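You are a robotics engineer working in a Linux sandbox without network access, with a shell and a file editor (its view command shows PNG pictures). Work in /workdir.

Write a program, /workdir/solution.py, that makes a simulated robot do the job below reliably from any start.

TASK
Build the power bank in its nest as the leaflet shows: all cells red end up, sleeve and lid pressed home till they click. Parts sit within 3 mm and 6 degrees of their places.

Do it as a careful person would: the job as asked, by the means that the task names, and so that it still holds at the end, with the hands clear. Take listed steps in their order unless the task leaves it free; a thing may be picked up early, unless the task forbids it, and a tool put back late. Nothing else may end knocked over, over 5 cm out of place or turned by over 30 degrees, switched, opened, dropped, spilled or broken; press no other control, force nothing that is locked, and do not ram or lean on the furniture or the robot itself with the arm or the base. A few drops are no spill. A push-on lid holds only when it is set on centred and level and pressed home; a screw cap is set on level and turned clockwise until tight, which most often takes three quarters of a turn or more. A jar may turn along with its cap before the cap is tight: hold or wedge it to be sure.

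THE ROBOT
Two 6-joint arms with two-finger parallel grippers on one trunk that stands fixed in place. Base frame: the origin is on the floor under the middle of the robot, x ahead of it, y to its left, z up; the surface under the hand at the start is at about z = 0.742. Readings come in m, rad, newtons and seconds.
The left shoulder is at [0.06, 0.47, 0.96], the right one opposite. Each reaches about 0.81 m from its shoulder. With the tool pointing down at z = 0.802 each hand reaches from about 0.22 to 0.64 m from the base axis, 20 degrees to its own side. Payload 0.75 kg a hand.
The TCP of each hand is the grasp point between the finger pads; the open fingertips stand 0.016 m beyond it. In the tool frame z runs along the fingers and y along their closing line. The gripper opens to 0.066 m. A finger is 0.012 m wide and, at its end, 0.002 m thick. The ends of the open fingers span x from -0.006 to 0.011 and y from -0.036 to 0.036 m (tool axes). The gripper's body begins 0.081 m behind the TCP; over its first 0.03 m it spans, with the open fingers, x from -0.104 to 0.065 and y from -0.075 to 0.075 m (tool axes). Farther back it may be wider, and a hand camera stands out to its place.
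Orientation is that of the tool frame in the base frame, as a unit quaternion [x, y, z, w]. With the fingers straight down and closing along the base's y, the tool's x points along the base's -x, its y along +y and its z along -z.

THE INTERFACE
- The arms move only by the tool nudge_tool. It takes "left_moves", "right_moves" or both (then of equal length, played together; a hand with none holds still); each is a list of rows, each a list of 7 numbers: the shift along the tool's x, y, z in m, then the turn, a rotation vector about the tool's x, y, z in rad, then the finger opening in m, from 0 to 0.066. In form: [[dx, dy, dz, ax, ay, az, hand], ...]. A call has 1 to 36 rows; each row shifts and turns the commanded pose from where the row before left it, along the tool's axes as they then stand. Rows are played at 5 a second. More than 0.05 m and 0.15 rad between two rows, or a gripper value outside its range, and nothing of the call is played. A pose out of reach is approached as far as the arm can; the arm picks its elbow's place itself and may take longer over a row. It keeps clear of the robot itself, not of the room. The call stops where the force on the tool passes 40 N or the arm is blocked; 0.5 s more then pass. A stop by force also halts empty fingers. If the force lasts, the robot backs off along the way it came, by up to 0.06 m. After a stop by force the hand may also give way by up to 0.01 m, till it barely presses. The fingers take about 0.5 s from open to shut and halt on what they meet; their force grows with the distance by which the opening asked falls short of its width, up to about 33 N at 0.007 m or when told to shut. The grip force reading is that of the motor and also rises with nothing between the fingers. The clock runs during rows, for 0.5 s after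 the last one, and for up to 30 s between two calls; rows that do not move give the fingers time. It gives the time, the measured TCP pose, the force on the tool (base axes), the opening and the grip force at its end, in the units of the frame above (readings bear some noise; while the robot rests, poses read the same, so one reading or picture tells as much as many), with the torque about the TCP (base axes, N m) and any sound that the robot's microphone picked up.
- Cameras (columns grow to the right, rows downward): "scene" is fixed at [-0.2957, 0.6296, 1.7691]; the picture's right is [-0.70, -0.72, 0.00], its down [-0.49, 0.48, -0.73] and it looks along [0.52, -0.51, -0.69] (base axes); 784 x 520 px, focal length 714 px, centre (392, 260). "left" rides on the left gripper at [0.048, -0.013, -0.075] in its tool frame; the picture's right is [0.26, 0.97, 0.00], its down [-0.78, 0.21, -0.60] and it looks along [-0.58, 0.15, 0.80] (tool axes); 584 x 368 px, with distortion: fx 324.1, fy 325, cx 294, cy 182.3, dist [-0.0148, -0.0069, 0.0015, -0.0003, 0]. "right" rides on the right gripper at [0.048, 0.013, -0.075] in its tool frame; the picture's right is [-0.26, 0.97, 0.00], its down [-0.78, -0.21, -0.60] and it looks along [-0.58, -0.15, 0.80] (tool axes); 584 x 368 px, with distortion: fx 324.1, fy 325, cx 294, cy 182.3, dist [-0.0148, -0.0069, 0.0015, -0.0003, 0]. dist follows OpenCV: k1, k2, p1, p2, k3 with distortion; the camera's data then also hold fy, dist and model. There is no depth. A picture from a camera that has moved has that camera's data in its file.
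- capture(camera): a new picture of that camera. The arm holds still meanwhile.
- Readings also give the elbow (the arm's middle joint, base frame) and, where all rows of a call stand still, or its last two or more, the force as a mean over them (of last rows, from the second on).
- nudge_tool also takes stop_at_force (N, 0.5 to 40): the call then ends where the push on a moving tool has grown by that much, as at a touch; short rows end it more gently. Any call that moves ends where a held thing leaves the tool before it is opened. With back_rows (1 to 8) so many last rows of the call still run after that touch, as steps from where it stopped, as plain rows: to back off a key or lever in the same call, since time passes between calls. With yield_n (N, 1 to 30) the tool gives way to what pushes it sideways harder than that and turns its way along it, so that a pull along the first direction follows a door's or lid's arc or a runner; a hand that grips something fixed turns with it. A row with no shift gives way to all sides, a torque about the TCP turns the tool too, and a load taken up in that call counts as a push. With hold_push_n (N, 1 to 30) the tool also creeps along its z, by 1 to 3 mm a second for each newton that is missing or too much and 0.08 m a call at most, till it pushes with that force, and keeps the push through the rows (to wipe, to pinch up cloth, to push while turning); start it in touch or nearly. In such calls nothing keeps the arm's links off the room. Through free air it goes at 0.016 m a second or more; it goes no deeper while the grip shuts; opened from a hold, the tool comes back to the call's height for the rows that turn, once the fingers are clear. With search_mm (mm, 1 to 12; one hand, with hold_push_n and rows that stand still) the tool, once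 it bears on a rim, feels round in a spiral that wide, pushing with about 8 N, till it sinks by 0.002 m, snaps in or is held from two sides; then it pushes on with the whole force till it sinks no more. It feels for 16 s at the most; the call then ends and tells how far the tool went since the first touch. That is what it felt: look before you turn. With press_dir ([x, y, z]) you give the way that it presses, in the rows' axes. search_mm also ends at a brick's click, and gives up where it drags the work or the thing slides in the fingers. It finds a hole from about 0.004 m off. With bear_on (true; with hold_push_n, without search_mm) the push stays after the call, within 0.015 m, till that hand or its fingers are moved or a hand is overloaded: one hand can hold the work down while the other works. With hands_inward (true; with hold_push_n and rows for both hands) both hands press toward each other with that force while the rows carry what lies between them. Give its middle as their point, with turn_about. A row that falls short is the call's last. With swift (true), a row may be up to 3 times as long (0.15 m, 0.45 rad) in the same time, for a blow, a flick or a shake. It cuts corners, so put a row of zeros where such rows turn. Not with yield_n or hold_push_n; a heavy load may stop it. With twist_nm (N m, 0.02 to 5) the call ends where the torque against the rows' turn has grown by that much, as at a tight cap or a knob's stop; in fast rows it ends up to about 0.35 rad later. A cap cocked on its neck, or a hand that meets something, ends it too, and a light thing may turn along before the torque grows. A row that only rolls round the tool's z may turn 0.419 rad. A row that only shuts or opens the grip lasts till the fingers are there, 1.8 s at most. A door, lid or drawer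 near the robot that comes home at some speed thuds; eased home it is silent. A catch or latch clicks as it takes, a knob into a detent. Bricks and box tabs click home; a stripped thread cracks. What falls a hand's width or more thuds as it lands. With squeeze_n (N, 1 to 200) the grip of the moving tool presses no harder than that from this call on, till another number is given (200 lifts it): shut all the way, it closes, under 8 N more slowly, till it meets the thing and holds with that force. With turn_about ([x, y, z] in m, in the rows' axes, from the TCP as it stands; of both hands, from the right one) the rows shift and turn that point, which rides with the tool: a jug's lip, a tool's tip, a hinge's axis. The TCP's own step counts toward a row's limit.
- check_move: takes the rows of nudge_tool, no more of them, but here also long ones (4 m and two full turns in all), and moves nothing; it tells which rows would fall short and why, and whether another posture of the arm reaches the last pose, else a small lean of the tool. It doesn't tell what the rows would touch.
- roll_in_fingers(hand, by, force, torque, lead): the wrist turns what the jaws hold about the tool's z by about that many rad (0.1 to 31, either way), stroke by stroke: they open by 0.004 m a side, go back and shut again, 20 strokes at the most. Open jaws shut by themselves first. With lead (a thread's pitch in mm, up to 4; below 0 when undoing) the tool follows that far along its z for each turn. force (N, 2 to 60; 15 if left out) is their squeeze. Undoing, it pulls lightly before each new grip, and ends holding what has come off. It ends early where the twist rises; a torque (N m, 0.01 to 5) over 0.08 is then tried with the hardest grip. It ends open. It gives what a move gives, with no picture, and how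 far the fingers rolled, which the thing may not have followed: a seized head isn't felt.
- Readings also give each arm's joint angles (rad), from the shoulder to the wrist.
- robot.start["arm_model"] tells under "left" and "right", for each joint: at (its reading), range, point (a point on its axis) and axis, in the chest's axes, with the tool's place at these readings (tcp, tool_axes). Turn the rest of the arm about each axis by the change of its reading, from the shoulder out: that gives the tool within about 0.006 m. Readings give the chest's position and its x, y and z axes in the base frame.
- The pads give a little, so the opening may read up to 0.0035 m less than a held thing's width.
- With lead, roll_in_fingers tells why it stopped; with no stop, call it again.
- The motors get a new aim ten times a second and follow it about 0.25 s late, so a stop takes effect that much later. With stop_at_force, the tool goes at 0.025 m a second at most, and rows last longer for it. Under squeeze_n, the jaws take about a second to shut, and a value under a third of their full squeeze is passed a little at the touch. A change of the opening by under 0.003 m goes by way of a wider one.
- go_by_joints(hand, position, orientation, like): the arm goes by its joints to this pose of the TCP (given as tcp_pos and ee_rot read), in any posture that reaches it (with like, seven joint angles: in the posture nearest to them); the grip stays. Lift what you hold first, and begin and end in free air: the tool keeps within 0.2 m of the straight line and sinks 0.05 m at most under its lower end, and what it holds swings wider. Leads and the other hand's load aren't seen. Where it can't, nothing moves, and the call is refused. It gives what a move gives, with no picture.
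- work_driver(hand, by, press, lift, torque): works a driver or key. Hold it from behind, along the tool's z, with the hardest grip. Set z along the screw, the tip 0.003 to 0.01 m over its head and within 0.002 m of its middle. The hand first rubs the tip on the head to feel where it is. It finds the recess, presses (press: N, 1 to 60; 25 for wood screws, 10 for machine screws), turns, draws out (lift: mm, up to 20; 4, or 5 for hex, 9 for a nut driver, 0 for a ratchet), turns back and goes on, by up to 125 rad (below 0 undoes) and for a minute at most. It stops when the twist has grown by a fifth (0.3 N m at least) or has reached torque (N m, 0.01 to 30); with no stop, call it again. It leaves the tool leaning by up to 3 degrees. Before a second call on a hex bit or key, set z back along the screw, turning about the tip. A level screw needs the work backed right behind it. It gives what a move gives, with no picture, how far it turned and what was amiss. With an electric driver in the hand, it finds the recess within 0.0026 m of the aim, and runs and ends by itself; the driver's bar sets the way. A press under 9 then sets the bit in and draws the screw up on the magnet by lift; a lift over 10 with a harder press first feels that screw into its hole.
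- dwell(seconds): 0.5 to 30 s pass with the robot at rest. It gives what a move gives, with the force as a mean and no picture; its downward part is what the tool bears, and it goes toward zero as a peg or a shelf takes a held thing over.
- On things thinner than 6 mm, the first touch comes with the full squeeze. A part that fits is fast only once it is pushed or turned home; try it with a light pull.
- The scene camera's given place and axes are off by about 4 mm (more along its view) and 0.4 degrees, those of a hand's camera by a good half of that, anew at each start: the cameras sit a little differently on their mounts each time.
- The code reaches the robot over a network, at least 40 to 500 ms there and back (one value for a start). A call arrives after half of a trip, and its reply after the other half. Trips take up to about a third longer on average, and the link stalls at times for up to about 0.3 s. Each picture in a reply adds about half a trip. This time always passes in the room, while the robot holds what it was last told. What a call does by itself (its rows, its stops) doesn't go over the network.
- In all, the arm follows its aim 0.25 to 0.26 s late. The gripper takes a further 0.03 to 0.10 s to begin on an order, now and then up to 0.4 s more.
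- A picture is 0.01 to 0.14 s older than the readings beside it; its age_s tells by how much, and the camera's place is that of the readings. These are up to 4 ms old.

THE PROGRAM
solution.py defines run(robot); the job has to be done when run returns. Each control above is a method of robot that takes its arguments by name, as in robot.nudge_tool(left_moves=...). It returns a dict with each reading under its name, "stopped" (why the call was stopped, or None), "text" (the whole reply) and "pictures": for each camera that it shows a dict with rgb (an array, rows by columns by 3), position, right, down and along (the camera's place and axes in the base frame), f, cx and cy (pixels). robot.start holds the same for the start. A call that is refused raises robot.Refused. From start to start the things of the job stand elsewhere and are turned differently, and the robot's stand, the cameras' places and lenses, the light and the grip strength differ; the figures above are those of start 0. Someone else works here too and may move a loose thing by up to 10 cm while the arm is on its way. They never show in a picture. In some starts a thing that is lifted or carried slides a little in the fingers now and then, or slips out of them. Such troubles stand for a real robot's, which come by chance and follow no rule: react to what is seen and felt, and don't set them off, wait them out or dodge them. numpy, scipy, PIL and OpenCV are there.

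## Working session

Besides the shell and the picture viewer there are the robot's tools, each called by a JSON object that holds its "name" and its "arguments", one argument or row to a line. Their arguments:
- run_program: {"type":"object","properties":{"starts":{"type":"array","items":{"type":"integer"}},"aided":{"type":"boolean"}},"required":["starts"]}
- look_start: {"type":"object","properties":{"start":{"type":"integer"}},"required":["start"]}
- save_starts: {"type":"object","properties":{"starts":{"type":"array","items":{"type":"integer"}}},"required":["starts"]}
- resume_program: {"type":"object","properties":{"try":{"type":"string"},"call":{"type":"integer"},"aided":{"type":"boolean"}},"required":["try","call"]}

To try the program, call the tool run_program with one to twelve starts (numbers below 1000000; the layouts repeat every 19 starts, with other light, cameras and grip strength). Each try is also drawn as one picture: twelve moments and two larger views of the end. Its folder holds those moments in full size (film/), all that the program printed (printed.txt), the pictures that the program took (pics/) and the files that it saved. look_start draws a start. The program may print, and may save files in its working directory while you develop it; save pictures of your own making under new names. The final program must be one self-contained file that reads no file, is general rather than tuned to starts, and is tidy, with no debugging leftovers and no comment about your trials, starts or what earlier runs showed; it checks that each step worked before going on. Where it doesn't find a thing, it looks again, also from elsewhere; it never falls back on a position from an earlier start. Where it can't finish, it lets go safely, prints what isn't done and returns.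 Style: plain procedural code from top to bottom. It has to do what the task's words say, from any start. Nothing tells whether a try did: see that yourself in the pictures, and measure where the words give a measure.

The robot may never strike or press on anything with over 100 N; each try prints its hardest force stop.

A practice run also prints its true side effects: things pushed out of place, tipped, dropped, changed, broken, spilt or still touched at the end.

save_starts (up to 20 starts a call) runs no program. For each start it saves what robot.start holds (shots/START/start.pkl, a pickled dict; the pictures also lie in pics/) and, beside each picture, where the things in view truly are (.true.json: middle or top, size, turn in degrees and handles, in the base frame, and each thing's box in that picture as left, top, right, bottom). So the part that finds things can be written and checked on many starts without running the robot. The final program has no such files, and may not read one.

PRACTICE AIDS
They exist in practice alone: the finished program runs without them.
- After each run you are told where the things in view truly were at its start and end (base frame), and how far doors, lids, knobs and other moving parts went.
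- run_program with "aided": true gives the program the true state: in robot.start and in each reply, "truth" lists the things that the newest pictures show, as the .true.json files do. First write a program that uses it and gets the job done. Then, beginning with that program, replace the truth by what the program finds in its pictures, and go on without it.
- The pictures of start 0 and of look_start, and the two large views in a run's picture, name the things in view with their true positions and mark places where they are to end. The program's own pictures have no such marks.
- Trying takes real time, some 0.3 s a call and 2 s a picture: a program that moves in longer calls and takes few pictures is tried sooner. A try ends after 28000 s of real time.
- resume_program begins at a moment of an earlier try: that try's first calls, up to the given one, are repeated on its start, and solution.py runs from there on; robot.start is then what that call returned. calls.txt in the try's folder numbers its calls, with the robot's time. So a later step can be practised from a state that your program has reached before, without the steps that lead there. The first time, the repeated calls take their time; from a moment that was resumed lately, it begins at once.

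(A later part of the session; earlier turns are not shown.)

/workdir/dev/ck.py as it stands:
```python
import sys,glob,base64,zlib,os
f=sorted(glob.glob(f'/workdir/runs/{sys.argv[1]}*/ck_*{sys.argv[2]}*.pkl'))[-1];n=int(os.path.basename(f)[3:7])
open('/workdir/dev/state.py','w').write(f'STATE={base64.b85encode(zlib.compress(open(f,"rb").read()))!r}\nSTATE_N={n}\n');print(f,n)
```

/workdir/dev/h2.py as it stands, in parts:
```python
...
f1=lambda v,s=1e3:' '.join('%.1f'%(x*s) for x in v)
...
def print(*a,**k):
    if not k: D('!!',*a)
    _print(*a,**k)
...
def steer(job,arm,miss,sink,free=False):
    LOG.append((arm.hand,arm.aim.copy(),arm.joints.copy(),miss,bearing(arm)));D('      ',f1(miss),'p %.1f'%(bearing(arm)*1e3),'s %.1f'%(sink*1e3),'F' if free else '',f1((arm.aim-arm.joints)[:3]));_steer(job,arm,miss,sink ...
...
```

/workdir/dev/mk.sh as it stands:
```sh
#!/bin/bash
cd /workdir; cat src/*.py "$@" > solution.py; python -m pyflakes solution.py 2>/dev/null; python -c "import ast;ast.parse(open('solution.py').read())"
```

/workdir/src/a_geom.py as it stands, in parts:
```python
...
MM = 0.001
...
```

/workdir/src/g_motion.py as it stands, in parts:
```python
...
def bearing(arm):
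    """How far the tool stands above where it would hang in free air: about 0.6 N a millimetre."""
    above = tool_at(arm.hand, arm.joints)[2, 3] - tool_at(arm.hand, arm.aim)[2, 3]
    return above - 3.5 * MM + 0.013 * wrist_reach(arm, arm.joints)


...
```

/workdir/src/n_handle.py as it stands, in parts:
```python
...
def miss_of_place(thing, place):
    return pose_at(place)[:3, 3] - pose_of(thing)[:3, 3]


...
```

{"name": "run_program", "arguments": {
  "starts": [6,9,10,11,12,16]
}}

```text
start 6: the program ran to its end; ended at 817 s after 691 calls; force stops 0; side effects: none; picture: runs/033_start6/film.png
truly, at the start (base frame, m): bottom cap middle [0.381, 0.144, 0.749], turned -37.0 degrees; green contact board middle [0.464, -0.216, 0.756], turned -87.0 degrees; cell cage middle [0.37, 0.306, 0.782], turned 65.0 degrees; cell middle [0.297, 0.27, 0.774], turned -86.0 degrees; cell middle [0.633, 0.286, 0.772], turned 39.0 degrees; cell middle [0.465, 0.265, 0.779], turned -10.0 degrees; cell middle [0.465, 0.225, 0.779], turned 30.0 degrees; cell middle [0.465, 0.185, 0.779], turned 70.0 degrees; cell middle [0.325, 0.064, 0.774], turned -103.0 degrees; blue contact board middle [0.47, -0.316, 0.759], turned -87.0 degrees; red control board middle [0.476, -0.416, 0.76], turned -87.0 degrees; power button middle [0.357, -0.003, 0.748], turned 52.0 degrees; sleeve middle [0.321, -0.328, 0.781], turned -161.0 degrees; port lid middle [0.333, -0.127, 0.749], turned 110.0 degrees; cell stand middle [0.465, 0.245, 0.753], turned -90.0 degrees; leaflet middle [0.632, 0.0, 0.873], turned -90.0 degrees
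truly, at the end (base frame, m): cell cage middle [0.451, 0.001, 0.797], turned 90.0 degrees; blue contact board middle [0.451, 0.001, 0.827], turned 90.0 degrees; red control board middle [0.451, 0.001, 0.836], turned -91.0 degrees; power button middle [0.439, 0.002, 0.84], turned 41.0 degrees; sleeve middle [0.45, 0.0, 0.795], turned 90.0 degrees; port lid middle [0.45, 0.0, 0.837], turned -90.0 degrees; charger middle [0.293, -0.675, 0.753], turned -90.0 degrees; board rest middle [0.47, -0.316, 0.748], turned -87.0 degrees; boxed phone middle [0.17, -0.675, 0.75], turned -88.0 degrees; cable box middle [0.39, -0.675, 0.749], turned -92.0 degrees; cell stand middle [0.462, 0.247, 0.753], turned -90.0 degrees
The power bank is built; sleeve and lid have clicked.
cap green cage c5 c6 c2 c4 c3 c1 blue red button sleeve lid | calls 691 views 122 cpu 90

start 9: the program ran to its end; ended at 1023 s after 703 calls; force stops 0; side effects: none; picture: runs/033_start9/film.png
truly, at the start (base frame, m): bottom cap middle [0.378, -0.061, 0.749], turned -129.0 degrees; green contact board middle [0.498, -0.159, 0.756], turned -91.0 degrees; cell cage middle [0.372, 0.233, 0.782], turned 145.0 degrees; cell middle [0.58, 0.351, 0.772], turned -129.0 degrees; cell middle [0.415, 0.375, 0.774], turned 138.0 degrees; cell middle [0.502, 0.258, 0.779], turned -3.0 degrees; cell middle [0.506, 0.218, 0.779], turned 37.0 degrees; cell middle [0.345, 0.125, 0.774], turned 86.0 degrees; cell middle [0.437, 0.157, 0.774], turned 18.0 degrees; blue contact board middle [0.496, -0.259, 0.759], turned -91.0 degrees; red control board middle [0.495, -0.359, 0.76], turned -91.0 degrees; sleeve middle [0.42, -0.448, 0.781], turned -2.0 degrees; port lid middle [0.372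, -0.204, 0.749], turned -122.0 degrees; board rest middle [0.496, -0.259, 0.748], turned -91.0 degrees; leaflet middle [0.671, -0.055, 0.873], turned -91.0 degrees; cell stand middle [0.504, 0.238, 0.753], turned -83.0 degrees
truly, at the end (base frame, m): bottom cap middle [0.5, 0.0, 0.755], turned -91.0 degrees; cell cage middle [0.5, 0.0, 0.797], turned -91.0 degrees; cell middle [0.51, 0.0, 0.791], turned -56.0 degrees; cell middle [0.489, 0.022, 0.791], turned -135.0 degrees; cell middle [0.511, 0.022, 0.791], turned 5.0 degrees; cell middle [0.489, 0.001, 0.791], turned 36.0 degrees; cell middle [0.488, -0.022, 0.791], turned 61.0 degrees; cell middle [0.511, -0.022, 0.791], turned -50.0 degrees; blue contact board middle [0.5, 0.001, 0.827], turned -92.0 degrees; red control board middle [0.499, 0.0, 0.836], turned -91.0 degrees; power button middle [0.488, 0.0, 0.84], turned -140.0 degrees; sleeve middle [0.5, 0.0, 0.795], turned -91.0 degrees; port lid middle [0.5, 0.0, 0.837], turned -91.0 degrees; charger middle [0.343, -0.675, 0.753], turned -90.0 degrees; boxed phone middle [0.22, -0.675, 0.75], turned -88.0 degrees; cable box middle [0.44, -0.675, 0.749], turned -92.0 degrees
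The power bank is built; sleeve and lid have clicked.
cap green cage c3 c5 c6 c2 c1 c4 blue red button sleeve lid | calls 703 views 119 cpu 92

start 10: the program ran to its end; ended at 955 s after 846 calls; force stops 0; side effects: none; picture: runs/033_start10/film.png
truly, at the start (base frame, m): bottom cap middle [0.408, 0.102, 0.749], turned -59.0 degrees; green contact board middle [0.511, -0.262, 0.756], turned -88.0 degrees; cell cage middle [0.403, -0.097, 0.782], turned -100.0 degrees; cell middle [0.451, 0.326, 0.774], turned 41.0 degrees; cell middle [0.517, 0.207, 0.779], turned -46.0 degrees; cell middle [0.403, 0.209, 0.774], turned 28.0 degrees; cell middle [0.523, 0.128, 0.779], turned 34.0 degrees; cell middle [0.431, 0.005, 0.774], turned -50.0 degrees; cell middle [0.374, -0.172, 0.774], turned 123.0 degrees; blue contact board middle [0.514, -0.362, 0.759], turned -88.0 degrees; red control board middle [0.517, -0.462, 0.76], turned -88.0 degrees; power button middle [0.427, -0.173, 0.748], turned 152.0 degrees; sleeve middle [0.391, -0.382, 0.781], turned 44.0 degrees; port lid middle [0.452, -0.59, 0.748], turned 131.0 degrees; cell stand middle [0.522, 0.148, 0.753], turned -86.0 degrees; leaflet middle [0.681, -0.091, 0.873], turned -90.0 degrees
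truly, at the end (base frame, m): bottom cap middle [0.5, -0.1, 0.755], turned -90.0 degrees; green contact board middle [0.5, -0.099, 0.757], turned -90.0 degrees; cell cage middle [0.5, -0.099, 0.797], turned -90.0 degrees; cell middle [0.489, -0.077, 0.791], turned 98.0 degrees; cell middle [0.511, -0.099, 0.791], turned -29.0 degrees; cell middle [0.511, -0.121, 0.791], turned 69.0 degrees; cell middle [0.49, -0.099, 0.791], turned -12.0 degrees; cell middle [0.512, -0.078, 0.791], turned -59.0 degrees; cell middle [0.49, -0.121, 0.791], turned 11.0 degrees; blue contact board middle [0.5, -0.099, 0.827], turned -90.0 degrees; red control board middle [0.501, -0.099, 0.836], turned -90.0 degrees; power button middle [0.489, -0.099, 0.84], turned 163.0 degrees; sleeve middle [0.5, -0.099, 0.797], turned -90.0 degrees; port lid middle [0.5, -0.099, 0.839], turned -90.0 degrees; board rest middle [0.514, -0.362, 0.748], turned -88.0 degrees; divider middle [0.286, 0.755, 0.787], turned 0.0 degrees
Setback: no way is found to take the cap to its place.
Setback: no way is found to take the cap to its place.
Setback: the cage does not sit in its place.
The power bank is built; sleeve and lid have clicked.
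slide cap~ cap green cage cage c2 c6 c4 c1 c5 c3 blue red button sleeve lid | calls 846 views 143 cpu 95

start 11: the program ran to its end; ended at 827 s after 708 calls; force stops 0; side effects: wb sleeve is still touched; picture: runs/033_start11/film.png
truly, at the start (base frame, m): bottom cap middle [0.351, -0.169, 0.749], turned 156.0 degrees; green contact board middle [0.466, -0.208, 0.756], turned -90.0 degrees; cell cage middle [0.596, 0.358, 0.78], turned 39.0 degrees; cell middle [0.384, 0.383, 0.774], turned 2.0 degrees; cell middle [0.38, 0.254, 0.774], turned 91.0 degrees; cell middle [0.572, 0.246, 0.772], turned -178.0 degrees; cell middle [0.338, 0.146, 0.774], turned 29.0 degrees; cell middle [0.396, 0.127, 0.774], turned 176.0 degrees; cell middle [0.332, 0.042, 0.774], turned -18.0 degrees; blue contact board middle [0.465, -0.308, 0.759], turned -90.0 degrees; red control board middle [0.465, -0.408, 0.76], turned -90.0 degrees; power button middle [0.437, -0.09, 0.748], turned 2.0 degrees; sleeve middle [0.325, -0.448, 0.781], turned 17.0 degrees; port lid middle [0.318, -0.334, 0.749], turned -85.0 degrees; board rest middle [0.465, -0.308, 0.748], turned -90.0 degrees; cell stand middle [0.465, 0.245, 0.753], turned -90.0 degrees
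truly, at the end (base frame, m): bottom cap middle [0.45, 0.0, 0.755], turned 90.0 degrees; cell cage middle [0.451, 0.001, 0.797], turned -90.0 degrees; cell middle [0.44, 0.023, 0.791], turned 175.0 degrees; cell middle [0.462, -0.022, 0.791], turned -166.0 degrees; cell middle [0.461, 0.001, 0.791], turned -101.0 degrees; cell middle [0.461, 0.023, 0.791], turned -105.0 degrees; cell middle [0.44, 0.001, 0.791], turned -147.0 degrees; cell middle [0.44, -0.022, 0.791], turned -56.0 degrees; blue contact board middle [0.452, 0.001, 0.827], turned -90.0 degrees; red control board middle [0.451, 0.001, 0.836], turned -90.0 degrees; power button middle [0.439, 0.001, 0.84], turned -20.0 degrees; sleeve middle [0.358, -0.21, 0.826], turned 120.0 degrees; port lid middle [0.318, -0.334, 0.749], turned -85.0 degrees; board rest middle [0.465, -0.308, 0.748], turned -90.0 degrees; leaflet middle [0.625, -0.022, 0.873], turned -88.0 degrees; cell stand middle [0.465, 0.245, 0.753], turned -90.0 degrees
Setback: the right arm did not get there (stopped in row 8 (right hand): the held thing left the tool; the commanded pose is now the measured one).
Setback: the sleeve does not show in the fingers.
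Setback: the sleeve does not show in the fingers.
Setback: the sleeve does not show in the fingers.
Setback: the sleeve does not show in the fingers.
Setback: the sleeve does not show in the fingers.
Setback: the sleeve does not show in the fingers.
Setback: the sleeve does not show in the fingers.
Setback: the sleeve does not show in the fingers.
Setback: the sleeve does not show in the fingers.
Setback: the sleeve does not show in the fingers.
Setback: the sleeve does not show in the fingers.
Setback: the sleeve does not show in the fingers.
Setback: the sleeve does not show in the fingers.
Setback: the sleeve does not show in the fingers.
Setback: the sleeve does not show in the fingers.
Setback: the sleeve does not show in the fingers.
Setback: the sleeve does not show in the fingers.
Setback: the sleeve does not show in the fingers.
Setback: the sleeve does not show in the fingers.
Setback: the sleeve does not show in the fingers.
Setback: the sleeve does not show in the fingers.
Setback: the sleeve does not show in the fingers.
Setback: the sleeve does not show in the fingers.
Not done: sleeve, lid.
cap green cage c1 c5 c6 c3 c4 c2 blue red button sleeve sleeve~ sleeve~ sleeve~ sleeve~ sleeve~ sleeve~ sleeve~ sleeve~ sleeve~ sleeve~ sleeve~ sleeve~ sleeve~ sleeve~ sleeve~ sleeve~ sleeve~ sleeve~ sleeve~ sleeve~ sleeve~ sleeve~ sleeve~ sleeve~ sleeve~ sleeve~ | calls 708 views 171 cpu 158

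start 12: the program ran to its end; ended at 1086 s after 671 calls; force stops 0; side effects: none; picture: runs/033_start12/film.png
truly, at the start (base frame, m): bottom cap middle [0.347, 0.163, 0.749], turned -80.0 degrees; green contact board middle [0.426, -0.199, 0.756], turned -86.0 degrees; cell cage middle [0.375, 0.253, 0.782], turned -1.0 degrees; cell middle [0.575, 0.343, 0.772], turned -66.0 degrees; cell middle [0.362, 0.335, 0.774], turned -109.0 degrees; cell middle [0.416, 0.165, 0.774], turned -59.0 degrees; cell middle [0.48, 0.2, 0.779], turned 31.0 degrees; cell middle [0.481, 0.16, 0.779], turned 71.0 degrees; cell middle [0.309, -0.186, 0.774], turned -64.0 degrees; blue contact board middle [0.434, -0.299, 0.759], turned -86.0 degrees; red control board middle [0.441, -0.398, 0.76], turned -86.0 degrees; power button middle [0.313, -0.275, 0.748], turned 61.0 degrees; sleeve middle [0.363, -0.079, 0.781], turned -73.0 degrees; port lid middle [0.322, 0.041, 0.749], turned 82.0 degrees; cell stand middle [0.48, 0.22, 0.753], turned -89.0 degrees; board rest middle [0.434, -0.299, 0.748], turned -86.0 degrees
truly, at the end (base frame, m): bottom cap middle [0.45, 0.0, 0.755], turned -90.0 degrees; red control board middle [0.45, -0.001, 0.836], turned -89.0 degrees; power button middle [0.439, 0.0, 0.84], turned -126.0 degrees; sleeve middle [0.45, 0.0, 0.795], turned -90.0 degrees; port lid middle [0.45, 0.0, 0.837], turned -90.0 degrees; charger middle [0.293, -0.675, 0.753], turned -90.0 degrees; board rest middle [0.434, -0.299, 0.748], turned -86.0 degrees; boxed phone middle [0.17, -0.675, 0.75], turned -88.0 degrees; cable box middle [0.39, -0.675, 0.749], turned -92.0 degrees; cell stand middle [0.479, 0.221, 0.753], turned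 -89.0 degrees
Setback: the sleeve is not where it was.
The power bank is built; sleeve and lid have clicked.
cap green cage c4 c1 c5 c5 c2 c3 c6 blue red button sleeve lid | calls 671 views 120 cpu 94

start 16: the program ran to its end; ended at 886 s after 739 calls; force stops 0; side effects: none; picture: runs/033_start16/film.png
truly, at the start (base frame, m): bottom cap middle [0.313, 0.334, 0.749], turned -179.0 degrees; green contact board middle [0.423, -0.166, 0.756], turned -90.0 degrees; cell cage middle [0.318, 0.142, 0.782], turned 156.0 degrees; cell middle [0.657, 0.276, 0.772], turned -95.0 degrees; cell middle [0.395, 0.292, 0.774], turned -51.0 degrees; cell middle [0.476, 0.25, 0.779], turned -13.0 degrees; cell middle [0.297, 0.229, 0.774], turned -150.0 degrees; cell middle [0.41, 0.139, 0.774], turned -74.0 degrees; cell middle [0.293, -0.122, 0.774], turned 69.0 degrees; blue contact board middle [0.423, -0.266, 0.759], turned -90.0 degrees; red control board middle [0.424, -0.366, 0.76], turned -90.0 degrees; power button middle [0.289, 0.058, 0.748], turned 102.0 degrees; sleeve middle [0.319, -0.326, 0.781], turned -169.0 degrees; port lid middle [0.337, -0.012, 0.749], turned 88.0 degrees; cell stand middle [0.475, 0.23, 0.753], turned -93.0 degrees; board rest middle [0.423, -0.266, 0.748], turned -90.0 degrees
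truly, at the end (base frame, m): cell cage middle [0.451, 0.001, 0.797], turned -90.0 degrees; blue contact board middle [0.452, 0.002, 0.827], turned 90.0 degrees; red control board middle [0.451, 0.002, 0.836], turned -91.0 degrees; power button middle [0.44, 0.002, 0.84], turned -150.0 degrees; sleeve middle [0.451, 0.001, 0.795], turned 90.0 degrees; port lid middle [0.451, 0.001, 0.837], turned -90.0 degrees; charger middle [0.293, -0.675, 0.753], turned -90.0 degrees; board rest middle [0.423, -0.266, 0.748], turned -90.0 degrees; boxed phone middle [0.17, -0.675, 0.75], turned -88.0 degrees; cable box middle [0.39, -0.675, 0.749], turned -92.0 degrees; cell stand middle [0.475, 0.23, 0.753], turned -93.0 degrees
Setback: the sleeve does not show in the fingers.
Setback: the right arm did not get there (it stands off its aim).
The power bank is built; sleeve and lid have clicked.
cap green cage c3 c6 c5 c2 c4 c1 blue red button sleeve sleeve~ sleeve lid lid~ lid | calls 739 views 132 cpu 95
```

```bash
cd /workdir; grep -n "== sleeve" runs/033_start10/dbg.txt; awk '/== sleeve/{f=1} f' runs/033_start10/dbg.txt | cut -c1-220 | head -120
```

```text
695:[728] == sleeve at 397.3 -383.3 781.1 yaw 44 tilt 0 right final True t 826
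[728] == sleeve at 397.3 -383.3 781.1 yaw 44 tilt 0 right final True t 826
[730]   look129r: nest 0.91/0.2/0.0 lid? 0.69/0.1/0.0 sleeve 0.96/0.8/3.1
[733]   look130r: nest? 0.95/0.1/0.2 sleeve 0.93/0.8/0.3
[733]        -1.3 -2.3 -39.5 p 2.6 s 5.4 F -7.3 -4.3 9.9
[734]        0.6 -0.1 -32.2 p 0.7 s 8.0 F -5.4 -6.0 4.8
[735]        0.0 1.2 -25.7 p 2.2 s 8.0 F -3.4 -3.6 6.7
[736]        -0.2 -0.9 -17.5 p 2.0 s 8.0 F -0.9 -4.7 8.1
[737]        -0.4 -1.2 -9.3 p 1.8 s 4.6 F -2.1 -6.4 10.7
[738]        0.5 -0.4 -4.5 p 1.6 s 2.5 F -4.2 -4.9 7.2
[739]        0.5 0.1 -0.9 p 0.6 s 1.4 F -4.0 -6.3 5.2
[743]   look131r: 
[743]     load 0.68/0.7 True
[743]   held -0.6 -0.2 -1.1 0.1 -0.2 0.3 gap 0.0529
[743]   way sleeve held seat  right cost 2.4 final True tilt 16 camup True tip -0.7 -0.0 55.5 lift 0 to 503.9 -101.1 755.1 t 0.3
[745]   look132r: nest 0.78/0.6/0.0
[745]     load 0.80/0.7 True
[748]   look133r: nest 0.74/0.3/0.0
[748]     load 0.80/0.7 True
[748]        0.7 -0.8 -101.9 p 0.7 s 5.4 F -6.5 -13.2 15.2
[749]        -0.2 0.7 -96.7 p 1.0 s 2.8 F -5.3 -9.0 8.5
[750]        -0.6 -0.1 -93.3 p 0.4 s 2.5 F 1.7 -11.6 11.3
[752]     load 0.80/0.7 True
[752]   look134r: sleeve 0.80/0.7/0.1 nest 0.70/0.3/0.0
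[752]        -0.2 -0.2 -91.1 p 0.7 s 3.0 F 1.1 -14.1 17.2
[753]        -0.2 0.4 -87.7 p 0.3 s 2.5 F 1.9 -10.9 9.8
[754]        0.1 1.0 -85.6 p 0.8 s 0.0 F 2.2 -9.1 8.7
[755]        0.4 0.8 -83.8 p -1.0 s 2.5  2.3 -10.3 5.0
[756]        -0.1 0.1 -82.7 p 0.4 s 4.4  2.4 -7.1 3.6
[757]        -0.4 0.5 -78.0 p 0.1 s 4.7  3.3 -7.9 4.2
[758]        -0.6 0.4 -73.9 p 0.7 s 4.1  3.6 -7.2 5.0
[759]        -0.9 0.2 -68.7 p -0.4 s 5.2  4.1 -11.1 8.4
[760]        -0.3 -0.3 -64.4 p 0.5 s 4.3  2.8 -10.7 11.0
[761]        0.5 0.3 -59.5 p -0.1 s 4.9  3.3 -8.8 5.3
[762]        0.1 0.4 -53.3 p -1.3 s 6.1  3.7 -12.3 8.1
[763]        -0.3 -0.3 -47.7 p -0.8 s 5.6  3.6 -11.7 8.4
[764]        -0.6 -0.7 -42.6 p -0.3 s 5.1  3.3 -14.4 15.0
[765]        0.3 0.0 -38.1 p 0.3 s 4.5  2.9 -9.4 7.9
[766]        -0.0 -0.1 -33.7 p 0.4 s 4.4  2.1 -9.2 8.0
[767]        0.1 -0.3 -28.3 p -0.6 s 5.4  2.2 -12.2 10.1
[768]        0.5 -0.0 -23.0 p -0.5 s 5.3  1.5 -9.1 4.6
[769]        0.4 -0.3 -18.7 p 0.5 s 4.3  1.1 -9.1 8.2
[770]        0.6 -0.3 -14.3 p 0.4 s 4.4  -2.4 -8.5 6.7
[771]        0.3 -0.4 -10.5 p 1.0 s 3.8  -2.8 -6.4 4.7
[772]        0.3 0.6 -6.8 p 1.1 s 3.7  -2.2 -5.5 3.5
[773]        -0.8 1.0 -3.3 p 1.3 s 2.5  0.3 -3.8 0.5
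[774]        -1.0 0.8 -1.8 p 2.3 s 2.5  3.2 -2.6 1.7
[775]    heard snap
[775]        -1.2 0.5 -0.9 p 3.9 s 0.9  4.5 -1.0 4.0
[776]        -1.4 0.6 -0.7 p 4.6 s 0.2  7.2 -1.0 6.1
[777]        -1.5 0.6 -0.6 p 4.7 s 0.1  8.4 -0.8 5.7
[778]        -1.5 0.6 -0.6 p 4.8 s -0.0  8.4 -2.9 10.2
[779]   at 1.5 -0.6 0.6 0.2 -0.5 -0.3 lift 0.0 p 4.8
[786]   look135r: nest? 1.00/0.1/0.0 sleeve 0.86/0.9/1.5
[786]   way lid  seat  right cost 3.6 final True tilt 12 camup True tip 0.0 0.0 6.5 lift 0 to 504.0 -101.3 831.3 t 0.3
[786] == lid at 455.1 -592.2 748.3 yaw 131 tilt 2 right final True t 886
[788]   look136r: lid 0.86/0.9/0.3
[791]   look137r: lid 0.87/0.9/0.2
[791]        0.1 -0.2 -22.3 p 0.2 s 8.0 F -2.1 -2.6 -0.1
[792]        2.4 0.6 -14.0 p -0.1 s 7.0 F -0.8 -2.1 -1.7
[793]        3.3 -0.0 -6.7 p -0.3 s 0.0 F 2.4 0.2 -6.5
[794]        3.2 -0.9 -4.8 p -2.2 s 0.0 F 1.5 -1.7 -12.5
[795]        -1.7 -0.2 -4.0 p -3.0 s 0.0 F -0.6 -4.6 -11.3
[796]        -1.9 -0.2 -4.1 p -2.9 s 0.0 F -3.0 -6.9 -6.1
[797]        -1.9 -0.2 -4.0 p -3.0 s 0.0 F -5.3 -12.2 4.0
[798]        1.4 -1.2 -1.9 p -5.1 s 0.0 F -7.4 -16.9 2.8
[799]        1.8 -0.7 -1.9 p -5.1 s 0.0 F -7.2 -14.2 -2.5
[800]        1.9 -0.5 -1.9 p -5.1 s 0.0 F -7.4 -8.9 -13.3
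[801]        -2.0 0.7 -4.6 p -2.4 s 0.0 F -7.5 -3.2 -11.0
[802]        -2.0 0.8 -4.6 p -2.4 s 0.0 F -7.1 -6.4 -4.4
[803]        -0.5 -1.2 -3.1 p -3.9 s 0.0 F -1.1 -13.0 1.1
[804]        -0.5 -1.7 -3.0 p -4.0 s 0.0 F -5.3 -13.3 1.1
[805]        -0.3 -0.8 -2.9 p -4.1 s 2.5 F -6.0 -13.7 1.3
[806]        -1.4 0.1 -3.0 p -1.5 s 0.0 F -5.4 -7.6 2.4
[807]        -1.3 0.1 -2.8 p -1.7 s 0.0 F -5.7 -9.5 5.1
[808]        0.2 -0.2 -1.9 p -2.6 s 2.4 F -6.5 -12.6 6.6
[809]        -0.0 -0.2 -1.6 p -0.5 s 2.1 F -6.6 -6.1 4.5
[813]   look138r: 
[813]     load 0.55/0.8 True
[813]   held 0.3 0.1 -0.2 0.8 0.5 0.1 gap 0.0531
[813]   way lid held seat  right cost 2.9 final True tilt 11 camup True tip 0.2 -0.2 6.3 lift 0 to 504.0 -101.3 831.3 t 0.2
[815]   look139r: 
[815]     load 0.59/0.8 True
[818]   look140r: 
[818]     load 0.68/0.8 True
[818]        -0.7 -0.4 -25.4 p 2.3 s 5.8 F -1.6 -10.0 14.5
[819]        0.8 1.2 -17.5 p 0.2 s 2.5 F -1.6 -5.4 -0.8
[820]        1.9 0.2 -14.2 p -0.6 s 0.0 F -0.3 -3.8 -6.3
[821]        2.6 0.2 -10.8 p -4.0 s -0.0 F -3.4 -5.3 -14.8
[822]        1.5 -1.0 -10.3 p -4.5 s -0.0 F -5.5 -5.0 -17.3
[824]     load 0.81/0.8 True
[824]   look141r: lid 0.81/0.8/0.0
[824]        -0.5 -0.7 -10.2 p -4.5 s 2.5 F -4.9 -10.3 -7.3
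[825]        -1.0 -0.6 -9.9 p -2.4 s 0.0 F -5.1 -9.3 -2.0
[826]        -0.9 -0.6 -9.8 p -2.5 s 0.0 F -5.0 -12.7 4.0
[827]        -0.5 1.8 -6.0 p -6.3 s 2.5  -2.2 -19.1 3.3
[828]        -0.2 0.6 -6.1 p -3.7 s 2.5  2.4 -13.8 1.9
[829]        -0.4 0.1 -6.0 p -1.3 s 2.5  2.2 -11.2 5.4
[830]        -0.6 -0.4 -4.0 p -0.8 s 2.5  2.1 -9.9 4.4
[831]        -0.5 -0.3 -2.1 p -0.2 s 2.5  2.1 -9.1 4.7
[832]        -0.9 -0.6 -1.7 p 1.9 s 2.1  1.9 -7.4 8.6
[833]        -0.9 -0.3 -1.5 p 3.7 s 0.3  2.3 -5.0 10.0
[834]        -1.0 -0.4 -1.4 p 3.9 s 0.1  2.8 -6.5 13.4
[835]        -0.9 -0.2 -1.4 p 4.0 s 0.0  3.6 -5.7 11.9
[836]   at 0.8 0.2 1.5 0.0 -0.4 -0.3 lift 0.0 p 4.1
[836]        -0.8 -0.2 -1.5 p 4.1 s 4.0  3.9 -7.7 16.2
[837]        -0.9 -0.3 -1.4 p 8.0 s 4.0  4.3 -2.9 20.6
[838]    heard snap, pop
[845]   look142r: nest? 1.00/0.1/0.0 lid 0.78/0.9/1.4
[846] !! The power bank is built; sleeve and lid have clicked.
[846] !! slide cap~ cap green cage cage c2 c6 c4 c1 c5 c3 blue red button sleeve lid | calls 846 views 143 cpu 95
```

```bash
cd /workdir; grep -h "heard" runs/0[23]*/dbg.txt | sed 's/\[[0-9]*\] *//' | sort | uniq -c; grep -l "pop" runs/*/dbg.txt; ls runs/033_start10; grep -n -i "pop\|snap" runs/033_start10/calls.txt | head
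```

```text
     16 heard snap
      3 heard snap, pop
      1 heard thud
runs/029_start1/dbg.txt
runs/033_start10/dbg.txt
runs/033_start16/dbg.txt
calls.txt
ck_0039.pkl
ck_0057.pkl
ck_0094.pkl
ck_0140.pkl
ck_0173.pkl
ck_0323.pkl
ck_0379.pkl
ck_0417.pkl
ck_0455.pkl
ck_0497.pkl
ck_0538.pkl
ck_0576.pkl
ck_0613.pkl
ck_0651.pkl
ck_0685.pkl
ck_0728.pkl
ck_0786.pkl
ck_0845.pkl
ck_0846.pkl
dbg.txt
film
film.png
log.pkl
pics
printed.txt
solution.py
```

View /workdir/runs/033_start10/film.png

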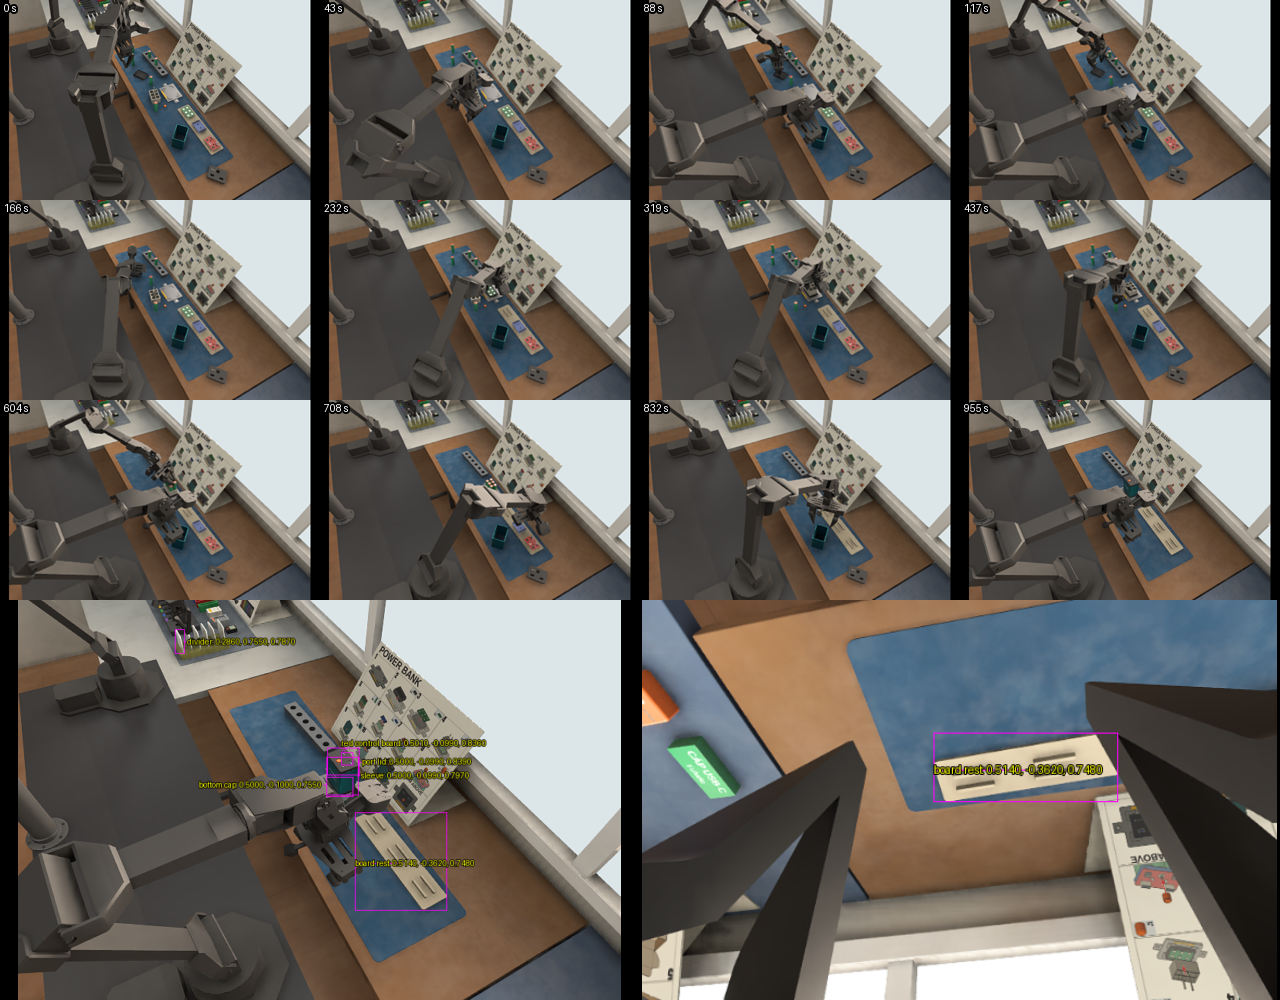

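```bash
cd /workdir; for r in 029_start1 033_start16; do grep -B8 -A8 "pop" runs/$r/dbg.txt | cut -c1-200; echo; done; for r in 033_start6 033_start9 033_start12; do grep -B4 -A6 "heard" runs/$r/dbg.txt | cut -c1-200; echo; done; sed -n 770,790p runs/033_start10/calls.txt | cut -c1-200
```

```text
[698]        0.7 0.8 -1.9 p -0.7 s 2.5  1.4 -1.5 -10.4
[699]        0.4 0.3 -1.8 p 1.7 s 2.5  1.8 3.7 -11.1
[700]        0.1 -0.0 -1.8 p 4.2 s 0.2  1.5 8.0 -9.9
[701]        -0.0 -0.1 -1.8 p 4.4 s 0.0  1.4 8.3 -9.9
[702]        -0.1 -0.1 -1.8 p 4.4 s -0.0  1.5 8.0 -9.2
[703]   at 0.2 0.1 1.8 0.1 -0.2 -0.1 lift 0.0 p 4.4
[703]        -0.2 -0.1 -1.8 p 4.4 s 4.0  1.0 8.0 -9.2
[704]        -0.6 -0.5 -1.4 p 8.0 s 4.0  1.2 12.5 -4.5
[705]    heard snap, pop
[712]   look126r: nest? 1.00/0.1/0.0 lid 0.78/0.8/0.9
[713] !! The power bank is built; sleeve and lid have clicked.
[713] !! cap green cage c5 c2 c4 c3 c1 c6 blue red button sleeve lid | calls 713 views 127 cpu 89

[719]        -1.5 -0.8 -8.0 p -2.5 s 0.0 F -3.0 -6.3 -6.1
[720]        -0.6 -0.2 -5.5 p -4.9 s 2.5  -2.9 -11.1 -4.7
[721]        0.2 1.0 -2.7 p -5.3 s 2.5  -2.3 -8.3 -10.7
[722]        -0.1 0.5 -2.7 p -2.8 s 2.5  2.0 -3.4 -11.8
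[723]        -0.3 -0.3 -1.6 p -1.4 s 2.5  1.7 -2.6 -8.6
[724]        -0.5 -0.8 -1.5 p 0.9 s 2.5  2.2 -1.6 -3.7
[725]        -0.8 -1.2 -1.0 p 2.9 s 1.1  3.0 0.5 -3.0
[726]        -0.9 -1.3 -1.0 p 4.0 s -0.0  2.9 -2.1 5.1
[727]    heard snap, pop
[727]        -0.3 -1.0 -0.2 p 3.2 s 0.8  -1.9 -4.0 5.1
[728]        -0.2 -1.0 -0.2 p 4.0 s 0.0  -2.4 -3.3 6.2
[729]        -0.2 -1.0 -0.2 p 4.0 s 0.0  -3.0 -4.3 7.7
[730]        0.1 -0.8 -0.2 p 4.0 s 0.0  -3.3 -3.7 5.7
[731]   at -0.1 0.7 0.2 0.8 -0.1 0.0 lift 0.0 p 4.0
[738]   look131r: lid 0.75/0.5/0.5
[739] !! The power bank is built; sleeve and lid have clicked.
[739] !! cap green cage c3 c6 c5 c2 c4 c1 blue red button sleeve sleeve~ sleeve lid lid~ lid | calls 739 views 132 cpu 95

[631]        0.3 -0.4 -5.6 p -2.1 s 3.3  -1.6 -6.8 -3.5
[632]        0.5 -0.6 -2.2 p -2.2 s 2.5  -1.9 -8.4 -1.0
[633]        0.2 -1.0 -1.3 p -0.6 s 2.5  -3.0 -6.9 1.8
[634]        -0.1 -1.5 -1.2 p 1.7 s 2.3  -3.4 -4.7 4.7
[635]    heard snap
[635]        -0.0 -2.2 -0.6 p 3.4 s 0.6  -3.1 -4.2 8.0
[636]        -0.3 -2.3 -0.4 p 3.7 s 0.3  -3.7 -7.0 13.7
[637]        -0.5 -2.4 -0.4 p 3.9 s 0.1  -5.5 -5.9 10.8
[638]        -0.4 -2.4 -0.5 p 4.1 s -0.1  -7.3 -6.4 11.5
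[639]   at 0.1 2.2 0.4 2.4 -1.9 -1.1 lift 0.0 p 3.9
[646]   look114r: nest 1.00/0.2/0.0 sleeve 0.86/0.6/11.8
--
[680]        -1.0 -1.4 -0.8 p 3.9 s 0.1  -1.8 -6.2 11.3
[681]        -0.8 -1.2 -0.8 p 4.0 s 0.0  -2.4 -6.6 11.8
[682]   at 0.6 0.9 0.8 1.0 -0.2 0.2 lift 0.0 p 4.0
[682]        -0.6 -0.9 -0.8 p 4.0 s 4.0  -2.2 -5.2 8.0
[683]    heard snap
[690]   look121r: nest 1.00/0.2/0.0 lid 0.76/1.0/1.0
[691] !! The power bank is built; sleeve and lid have clicked.
[691] !! cap green cage c5 c6 c2 c4 c3 c1 blue red button sleeve lid | calls 691 views 122 cpu 90

[643]        1.0 0.5 -8.1 p -1.8 s 4.6  -4.3 4.9 -24.0
[644]        0.4 0.6 -3.0 p -2.3 s 2.5  -3.5 3.3 -23.5
[645]        0.4 0.8 -2.0 p -0.9 s 2.5  -2.9 6.0 -23.6
[646]        -0.3 0.1 -2.0 p 1.5 s 2.5  2.0 10.3 -25.1
[647]    heard snap
[647]        0.0 -0.1 -1.0 p 3.0 s 1.0  2.4 12.4 -24.7
[648]        -0.1 -0.2 -0.9 p 3.9 s 0.1  2.9 13.1 -23.6
[649]        -0.1 -0.2 -0.8 p 3.9 s 0.1  2.9 12.6 -22.7
[650]        -0.1 -0.3 -0.8 p 4.0 s -0.0  3.2 12.1 -21.9
[651]   at 0.1 0.3 0.8 0.5 -0.1 -0.3 lift 0.0 p 4.0
[658]   look111r: nest 0.97/0.3/0.0 sleeve 0.82/1.0/1.4
--
[692]        -0.9 -1.1 -2.1 p 3.7 s 0.3  -0.9 1.1 -3.3
[693]        -0.9 -1.1 -2.1 p 4.0 s 0.0  -1.6 0.4 -1.5
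[694]   at 0.6 0.9 2.1 0.5 0.1 0.2 lift 0.0 p 4.0
[694]        -0.6 -0.9 -2.1 p 4.0 s 4.0  -2.0 0.1 -1.9
[695]    heard snap
[702]   look118r: nest 0.97/0.3/0.0 lid 0.80/1.0/0.8
[703] !! The power bank is built; sleeve and lid have clicked.
[703] !! cap green cage c3 c5 c6 c2 c1 c4 blue red button sleeve lid | calls 703 views 119 cpu 92

[593]        0.4 0.5 -7.5 p -3.3 s 4.2  -1.5 -8.5 -4.2
[594]        0.2 0.2 -4.0 p -2.6 s 2.5  -1.5 -6.5 -5.6
[595]        -0.0 0.2 -1.4 p -2.7 s 2.5  -1.3 -6.7 -5.6
[596]        -0.3 -0.3 -1.0 p -0.6 s 2.5  -0.4 -3.3 -5.7
[597]    heard snap
[597]        -0.2 -0.3 -0.1 p 1.0 s 1.6  -0.1 -1.5 -3.7
[598]        -0.3 -0.5 0.2 p 2.4 s 1.3  0.4 -0.3 -2.0
[599]        -0.2 -0.6 0.1 p 3.7 s 0.3  0.8 0.4 0.9
[600]        -0.3 -0.6 0.1 p 4.0 s -0.0  0.6 -0.8 4.3
[601]        -0.4 -0.8 0.2 p 3.9 s 0.1  1.1 -2.0 5.4
[602]   at 0.3 0.8 -0.2 0.4 0.2 0.0 lift 0.0 p 4.0
--
[660]        -0.4 1.1 -0.5 p 4.0 s 0.0  2.4 1.5 2.0
[661]        -0.5 1.2 -0.5 p 3.9 s 0.1  2.9 -1.9 8.0
[662]   at 0.4 -1.2 0.3 -0.3 -0.3 0.1 lift 0.0 p 3.8
[662]        -0.4 1.2 -0.3 p 3.8 s 4.0  3.0 -3.3 9.6
[663]    heard snap
[670]   look119l: nest 1.00/0.2/0.1 lid 0.72/1.0/0.8
[671] !! The power bank is built; sleeve and lid have clicked.
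[671] !! cap green cage c4 c1 c5 c5 c2 c3 c6 blue red button sleeve lid | calls 671 views 120 cpu 94

770 869.6 s nudge_tool
771 870.4 s nudge_tool
772 871.2 s nudge_tool
773 871.9 s nudge_tool
774 872.7 s nudge_tool
775 873.6 s nudge_tool
776 874.3 s nudge_tool
777 875.1 s nudge_tool
778 875.9 s nudge_tool
779 876.6 s nudge_tool
780 877.8 s nudge_tool
781 879.3 s nudge_tool
782 881.5 s nudge_tool
783 883.3 s nudge_tool
784 885.3 s nudge_tool
785 886.0 s nudge_tool
786 886.1 s capture
787 894.9 s nudge_tool
788 895.0 s capture
789 896.1 s nudge_tool
790 896.9 s nudge_tool
```

```bash
cd /workdir; python dev/ck.py 033_start10 0786; cat > dev/x5.py <<'E'
_tr=take_reading
def take_reading(job,reply):
    if reply.get('heard'): print('HEARD',repr(reply['heard']),'|',reply['text'][-400:].replace('\n',' '))
    _tr(job,reply)
_ph=press_home
def press_home(job,arm,thing,place,clicks):
    _ph(job,arm,thing,place,clicks)
    print('after click',f1(miss_of_place(thing,place)),bearing(arm))
    for _ in range(5):
        steer(job,arm,miss_of_place(thing,place),3*MM);print('more',f1(miss_of_place(thing,place)),'%.1f'%(bearing(arm)*1e3))
E
dev/mk.sh dev/h2.py dev/state.py dev/x5.py
```

```text
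/workdir/runs/033_start10/ck_0786.pkl 786
```

{"name": "resume_program", "arguments": {
  "try": "033_start10",
  "call": 786
}}

```text
start 10: the program ran to its end; ended at 948 s after 47 calls; force stops 0; side effects: none; picture: runs/034_start10/film.png
truly, at the start (base frame, m): bottom cap middle [0.408, 0.102, 0.749], turned -59.0 degrees; green contact board middle [0.511, -0.262, 0.756], turned -88.0 degrees; cell cage middle [0.403, -0.097, 0.782], turned -100.0 degrees; cell middle [0.451, 0.326, 0.774], turned 41.0 degrees; cell middle [0.517, 0.207, 0.779], turned -46.0 degrees; cell middle [0.403, 0.209, 0.774], turned 28.0 degrees; cell middle [0.523, 0.128, 0.779], turned 34.0 degrees; cell middle [0.431, 0.005, 0.774], turned -50.0 degrees; cell middle [0.374, -0.172, 0.774], turned 123.0 degrees; blue contact board middle [0.514, -0.362, 0.759], turned -88.0 degrees; red control board middle [0.517, -0.462, 0.76], turned -88.0 degrees; power button middle [0.427, -0.173, 0.748], turned 152.0 degrees; sleeve middle [0.391, -0.382, 0.781], turned 44.0 degrees; port lid middle [0.452, -0.59, 0.748], turned 131.0 degrees; cell stand middle [0.522, 0.148, 0.753], turned -86.0 degrees; leaflet middle [0.681, -0.091, 0.873], turned -90.0 degrees
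truly, at the end (base frame, m): bottom cap middle [0.5, -0.1, 0.755], turned -90.0 degrees; cell cage middle [0.501, -0.099, 0.797], turned -90.0 degrees; cell middle [0.49, -0.077, 0.791], turned 98.0 degrees; cell middle [0.512, -0.099, 0.791], turned -29.0 degrees; cell middle [0.512, -0.121, 0.791], turned 69.0 degrees; cell middle [0.49, -0.099, 0.791], turned -12.0 degrees; cell middle [0.512, -0.078, 0.791], turned -59.0 degrees; red control board middle [0.502, -0.099, 0.836], turned -90.0 degrees; power button middle [0.49, -0.099, 0.84], turned 163.0 degrees; sleeve middle [0.5, -0.1, 0.795], turned -90.0 degrees; port lid middle [0.5, -0.1, 0.837], turned -90.0 degrees; board rest middle [0.514, -0.362, 0.748], turned -88.0 degrees; divider middle [0.286, 0.755, 0.787], turned 0.0 degrees; divider middle [0.318, 0.755, 0.787], turned 0.0 degrees; divider middle [0.35, 0.755, 0.787], turned 0.0 degrees; divider middle [0.382, 0.755, 0.787], turned 0.0 degrees
HEARD 'snap, pop' | 8.7, 5.3, 13.7] right_moment: [-0.25, 0.48, 0.12] right_opening: 0.0534 right_finger_force: 32.9 right_joint angles: [0.637, 0.81, 0.0, 1.014, 0.161, 1.21, 2.161] right_elbow: [0.2681, -0.3161, 1.124] right joints allow a turn about the tool's z of: [0.873, -5.061] chest position: [-0.0002, -0.0, 0.9598] chest axes: [[1.0, 0.0, 0.0003], [0.0, 1.0, 0.0001], [-0.0003, -0.0001, 1.0]] heard: snap, pop
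after click -1.4 -0.6 -0.3 0.0068339451533547604
more -1.5 -0.6 -0.2 9.7
more -1.9 -0.9 -0.1 12.6
HEARD 'snap' | .2, 0.1, 20.7] right_moment: [-0.33, 0.61, 0.13] right_opening: 0.0534 right_finger_force: 33.0 right_joint angles: [0.637, 0.808, 0.0, 1.021, 0.161, 1.197, 2.161] right_elbow: [0.2669, -0.3169, 1.1239] right joints allow a turn about the tool's z of: [0.873, -5.061] chest position: [-0.0003, -0.0001, 0.9598] chest axes: [[1.0, 0.0, 0.0005], [0.0, 1.0, 0.0001], [-0.0005, -0.0001, 1.0]] heard: snap
more -2.4 -1.0 0.1 15.3
more -2.4 -1.0 0.2 18.2
more -2.6 -1.3 0.2 21.2
left []
lid | calls 833 views 7 cpu 6
```

```bash
cd /workdir; awk '/== sleeve/{f=1} f' runs/033_start11/dbg.txt | cut -c1-200 | grep -v "^\[[0-9]*\]        " | head -36; echo; awk '/== sleeve/{f=1} f' runs/033_start16/dbg.txt | cut -c1-200 | grep -v "^\[[0-9]*\]        " | head -50
```

```text
[579] == sleeve at 327.9 -449.9 781.4 yaw 17 tilt 0 right final True t 664
[581]   look105r: lid 1.00/0.2/0.3 sleeve 0.97/1.0/0.7
[584]   look106r: lid 0.99/0.2/0.1 sleeve 0.90/1.0/0.2
[594]   look107r: 
[594]     load 0.69/0.8 True
[594]   held 0.5 -0.0 -1.1 0.3 0.6 -0.1 gap 0.0528
[594]   way sleeve held seat  right cost 3.0 final True tilt 24 camup True tip -0.5 -0.2 55.8 lift 0 to 452.9 -1.1 755.9 t 0.3
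[595]    STOP stopped in row 8 (right hand): the held thing left the tool; the commanded pose is now the measured one | t: 685.8 left_tcp_pos: [0.2763, 0.448, 1.0106] left_ee_rot: [0.046, 0.997, -0.00
[595] !! Setback: the right arm did not get there (stopped in row 8 (right hand): the held thing left the tool; the commanded pose is now the measured one).
[595]   LOSE sleeve at 414.0 -382.8 924.9 yaw -5 tilt 22
[597]   face 410.0 -380.0 747.0 None right
[598]   look108r: 
[599]   face 483.8 -505.5 781.6 None right
[600]   look109r: 
[601]   face 460.0 -300.0 747.0 None right
[602]   look110r: nest? 1.00/0.0/0.0
[603]   face 485.1 -504.2 780.2 None right
[604]   look111r: lid? 1.00/0.1/0.0
[605]   face 484.8 -504.4 780.1 None right
[606]   look112r: nest 0.91/0.3/0.0 lid 0.96/1.0/0.7
[607]   face 430.0 -440.0 747.0 None right
[608]   look113r: lid 0.91/1.0/0.2
[609]   face 484.8 -504.4 780.1 None right
[610]   look114r: nest 0.84/0.8/0.0 stand? 0.96/0.1/0.0
[610]   FOUND sleeve at 486.0 -501.8 782.8 yaw 42 tilt 90
[611]   face 486.0 -501.8 782.8 sleeve right
[612]   look115r: lid 0.90/1.0/0.4 sleeve 0.63/0.8/1.1
[612]   way sleeve  seat  right cost 4.1 final True tilt 40 camup False tip -28.3 0.0 39.7 lift 0 to 360.0 -210.0 742.0 t 1.2
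[612] == sleeve at 485.9 -502.2 783.1 yaw 35 tilt 91 right final True t 726
[614]   look116r: sleeve 0.80/1.0/2.1
[617]   look117r: sleeve 0.93/1.0/0.1
[630]   look118r: 
[630]     load 0.94/0.9 True
[630]   held 1.2 -0.0 -0.6 -0.1 0.8 0.1 gap 0.0532
[630]   way sleeve held aside  right cost 2.1 final True tilt 41 camup False tip -27.4 0.1 39.6 lift 0 to 360.0 -210.0 742.0 t 1.1
[632]   look119r: 

[553] == sleeve at 329.1 -326.9 781.1 yaw 11 tilt 0 right final True t 665
[556]   look105r: sleeve 0.90/1.0/0.6
[559]   look106r: sleeve 0.80/1.0/0.2
[570]   look107r: 
[570]     load 0.58/0.8 False
[571]   look108r: 
[571]     load 0.58/0.8 False
[571] !! Setback: the sleeve does not show in the fingers.
[571]   way sleeve held aside  right cost 3.9 final True tilt 29 camup True tip 0.2 0.0 56.7 lift 0 to 360.0 110.0 742.0 t 0.2
[571] == sleeve at 331.1 -324.9 825.8 yaw 11 tilt 0 right final True t 687
[573]   look109r: 
[573]     load 0.79/0.8 True
[576]   look110r: 
[576]     load 0.79/0.8 True
[589]   at 1.9 2.2 -0.3 0.9 0.0 -0.5 lift 0.0 p 4.0
[596]   look111r: nest 0.92/0.3/0.3 stand? 0.99/0.1/0.3 lid 0.88/0.7/0.5 sleeve 0.91/1.0/0.6
[596]   way sleeve  seat  left cost 4.1 final True tilt 24 camup True tip 0.0 0.0 57.0 lift 0 to 461.2 -1.1 755.5 t 0.2
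[596] == sleeve at 362.0 112.3 781.3 yaw -90 tilt 0 left final True t 714
[599]   look112l: nest? 0.99/0.0/0.1 stand? 1.00/0.1/0.1 sleeve 0.96/1.0/0.5
[602]   look113l: stand? 1.00/0.1/0.0 sleeve 0.90/0.9/0.4
[611]   look114l: 
[611]     load 0.77/0.7 True
[611]   held 0.7 -0.2 -0.5 0.1 0.3 -0.4 gap 0.0529
[611]   way sleeve held seat  left cost 3.2 final True tilt 24 camup True tip -0.1 -0.2 56.2 lift 0 to 461.1 -1.0 755.5 t 0.2
[613]   look115l: nest 0.77/0.5/0.0 cap? 0.65/0.1/0.0
[613]     load 0.74/0.7 True
[616]   look116l: nest 0.73/0.3/0.0 cap? 0.59/0.1/0.0
[616]     load 0.76/0.7 True
[622]     load 0.77/0.7 True
[622]   look117l: sleeve 0.77/0.7/0.0 nest 0.69/0.3/0.0 cap? 0.56/0.1/0.0
[639]    heard snap
[644]   at 0.8 -0.8 0.7 -0.4 -0.2 -0.0 lift 0.0 p 4.0
[651]   look118l: nest 0.99/0.2/0.0 sleeve 0.86/1.0/1.3
[651]   way lid  seat  right cost 10.2 final True tilt 12 camup True tip 0.0 0.0 6.5 lift 0 to 461.2 -1.5 831.3 t 0.2
[651] == lid at 347.7 -13.1 748.8 yaw 88 tilt 0 right final True t 772
[654]   look119r: nest 0.86/0.4/0.1 lid 0.85/0.9/0.7
[657]   look120r: nest 0.81/0.2/0.0 lid 0.83/0.9/0.1
[670]   look121r: 
[670]     load 0.65/0.9 True
[670]   held 0.5 0.1 -2.8 -0.3 -0.1 0.0 gap 0.0532
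[670]   way lid held seat  right cost 8.5 final True tilt 12 camup True tip -0.1 -0.1 3.7 lift 0 to 461.2 -1.4 831.3 t 0.2
[671] !! Setback: the right arm did not get there (it stands off its aim).
[671]   way lid held aside  right cost 3.7 final True tilt 12 camup True tip -0.1 -0.1 3.7 lift 0 to 350.0 -80.0 742.0 t 0.2
[671] == lid at 465.2 0.5 890.4 yaw -90 tilt 0 right final True t 805
[674]   look122r: 
[674]     load 0.62/0.9 True
[677]   look123r: 
[677]     load 0.80/0.9 True
[686]   at 0.8 1.1 1.2 0.9 -0.7 0.9 lift 0.0 p 8.5
[693]   look124r: nest 0.88/0.4/0.2 lid 0.87/1.0/0.4
```

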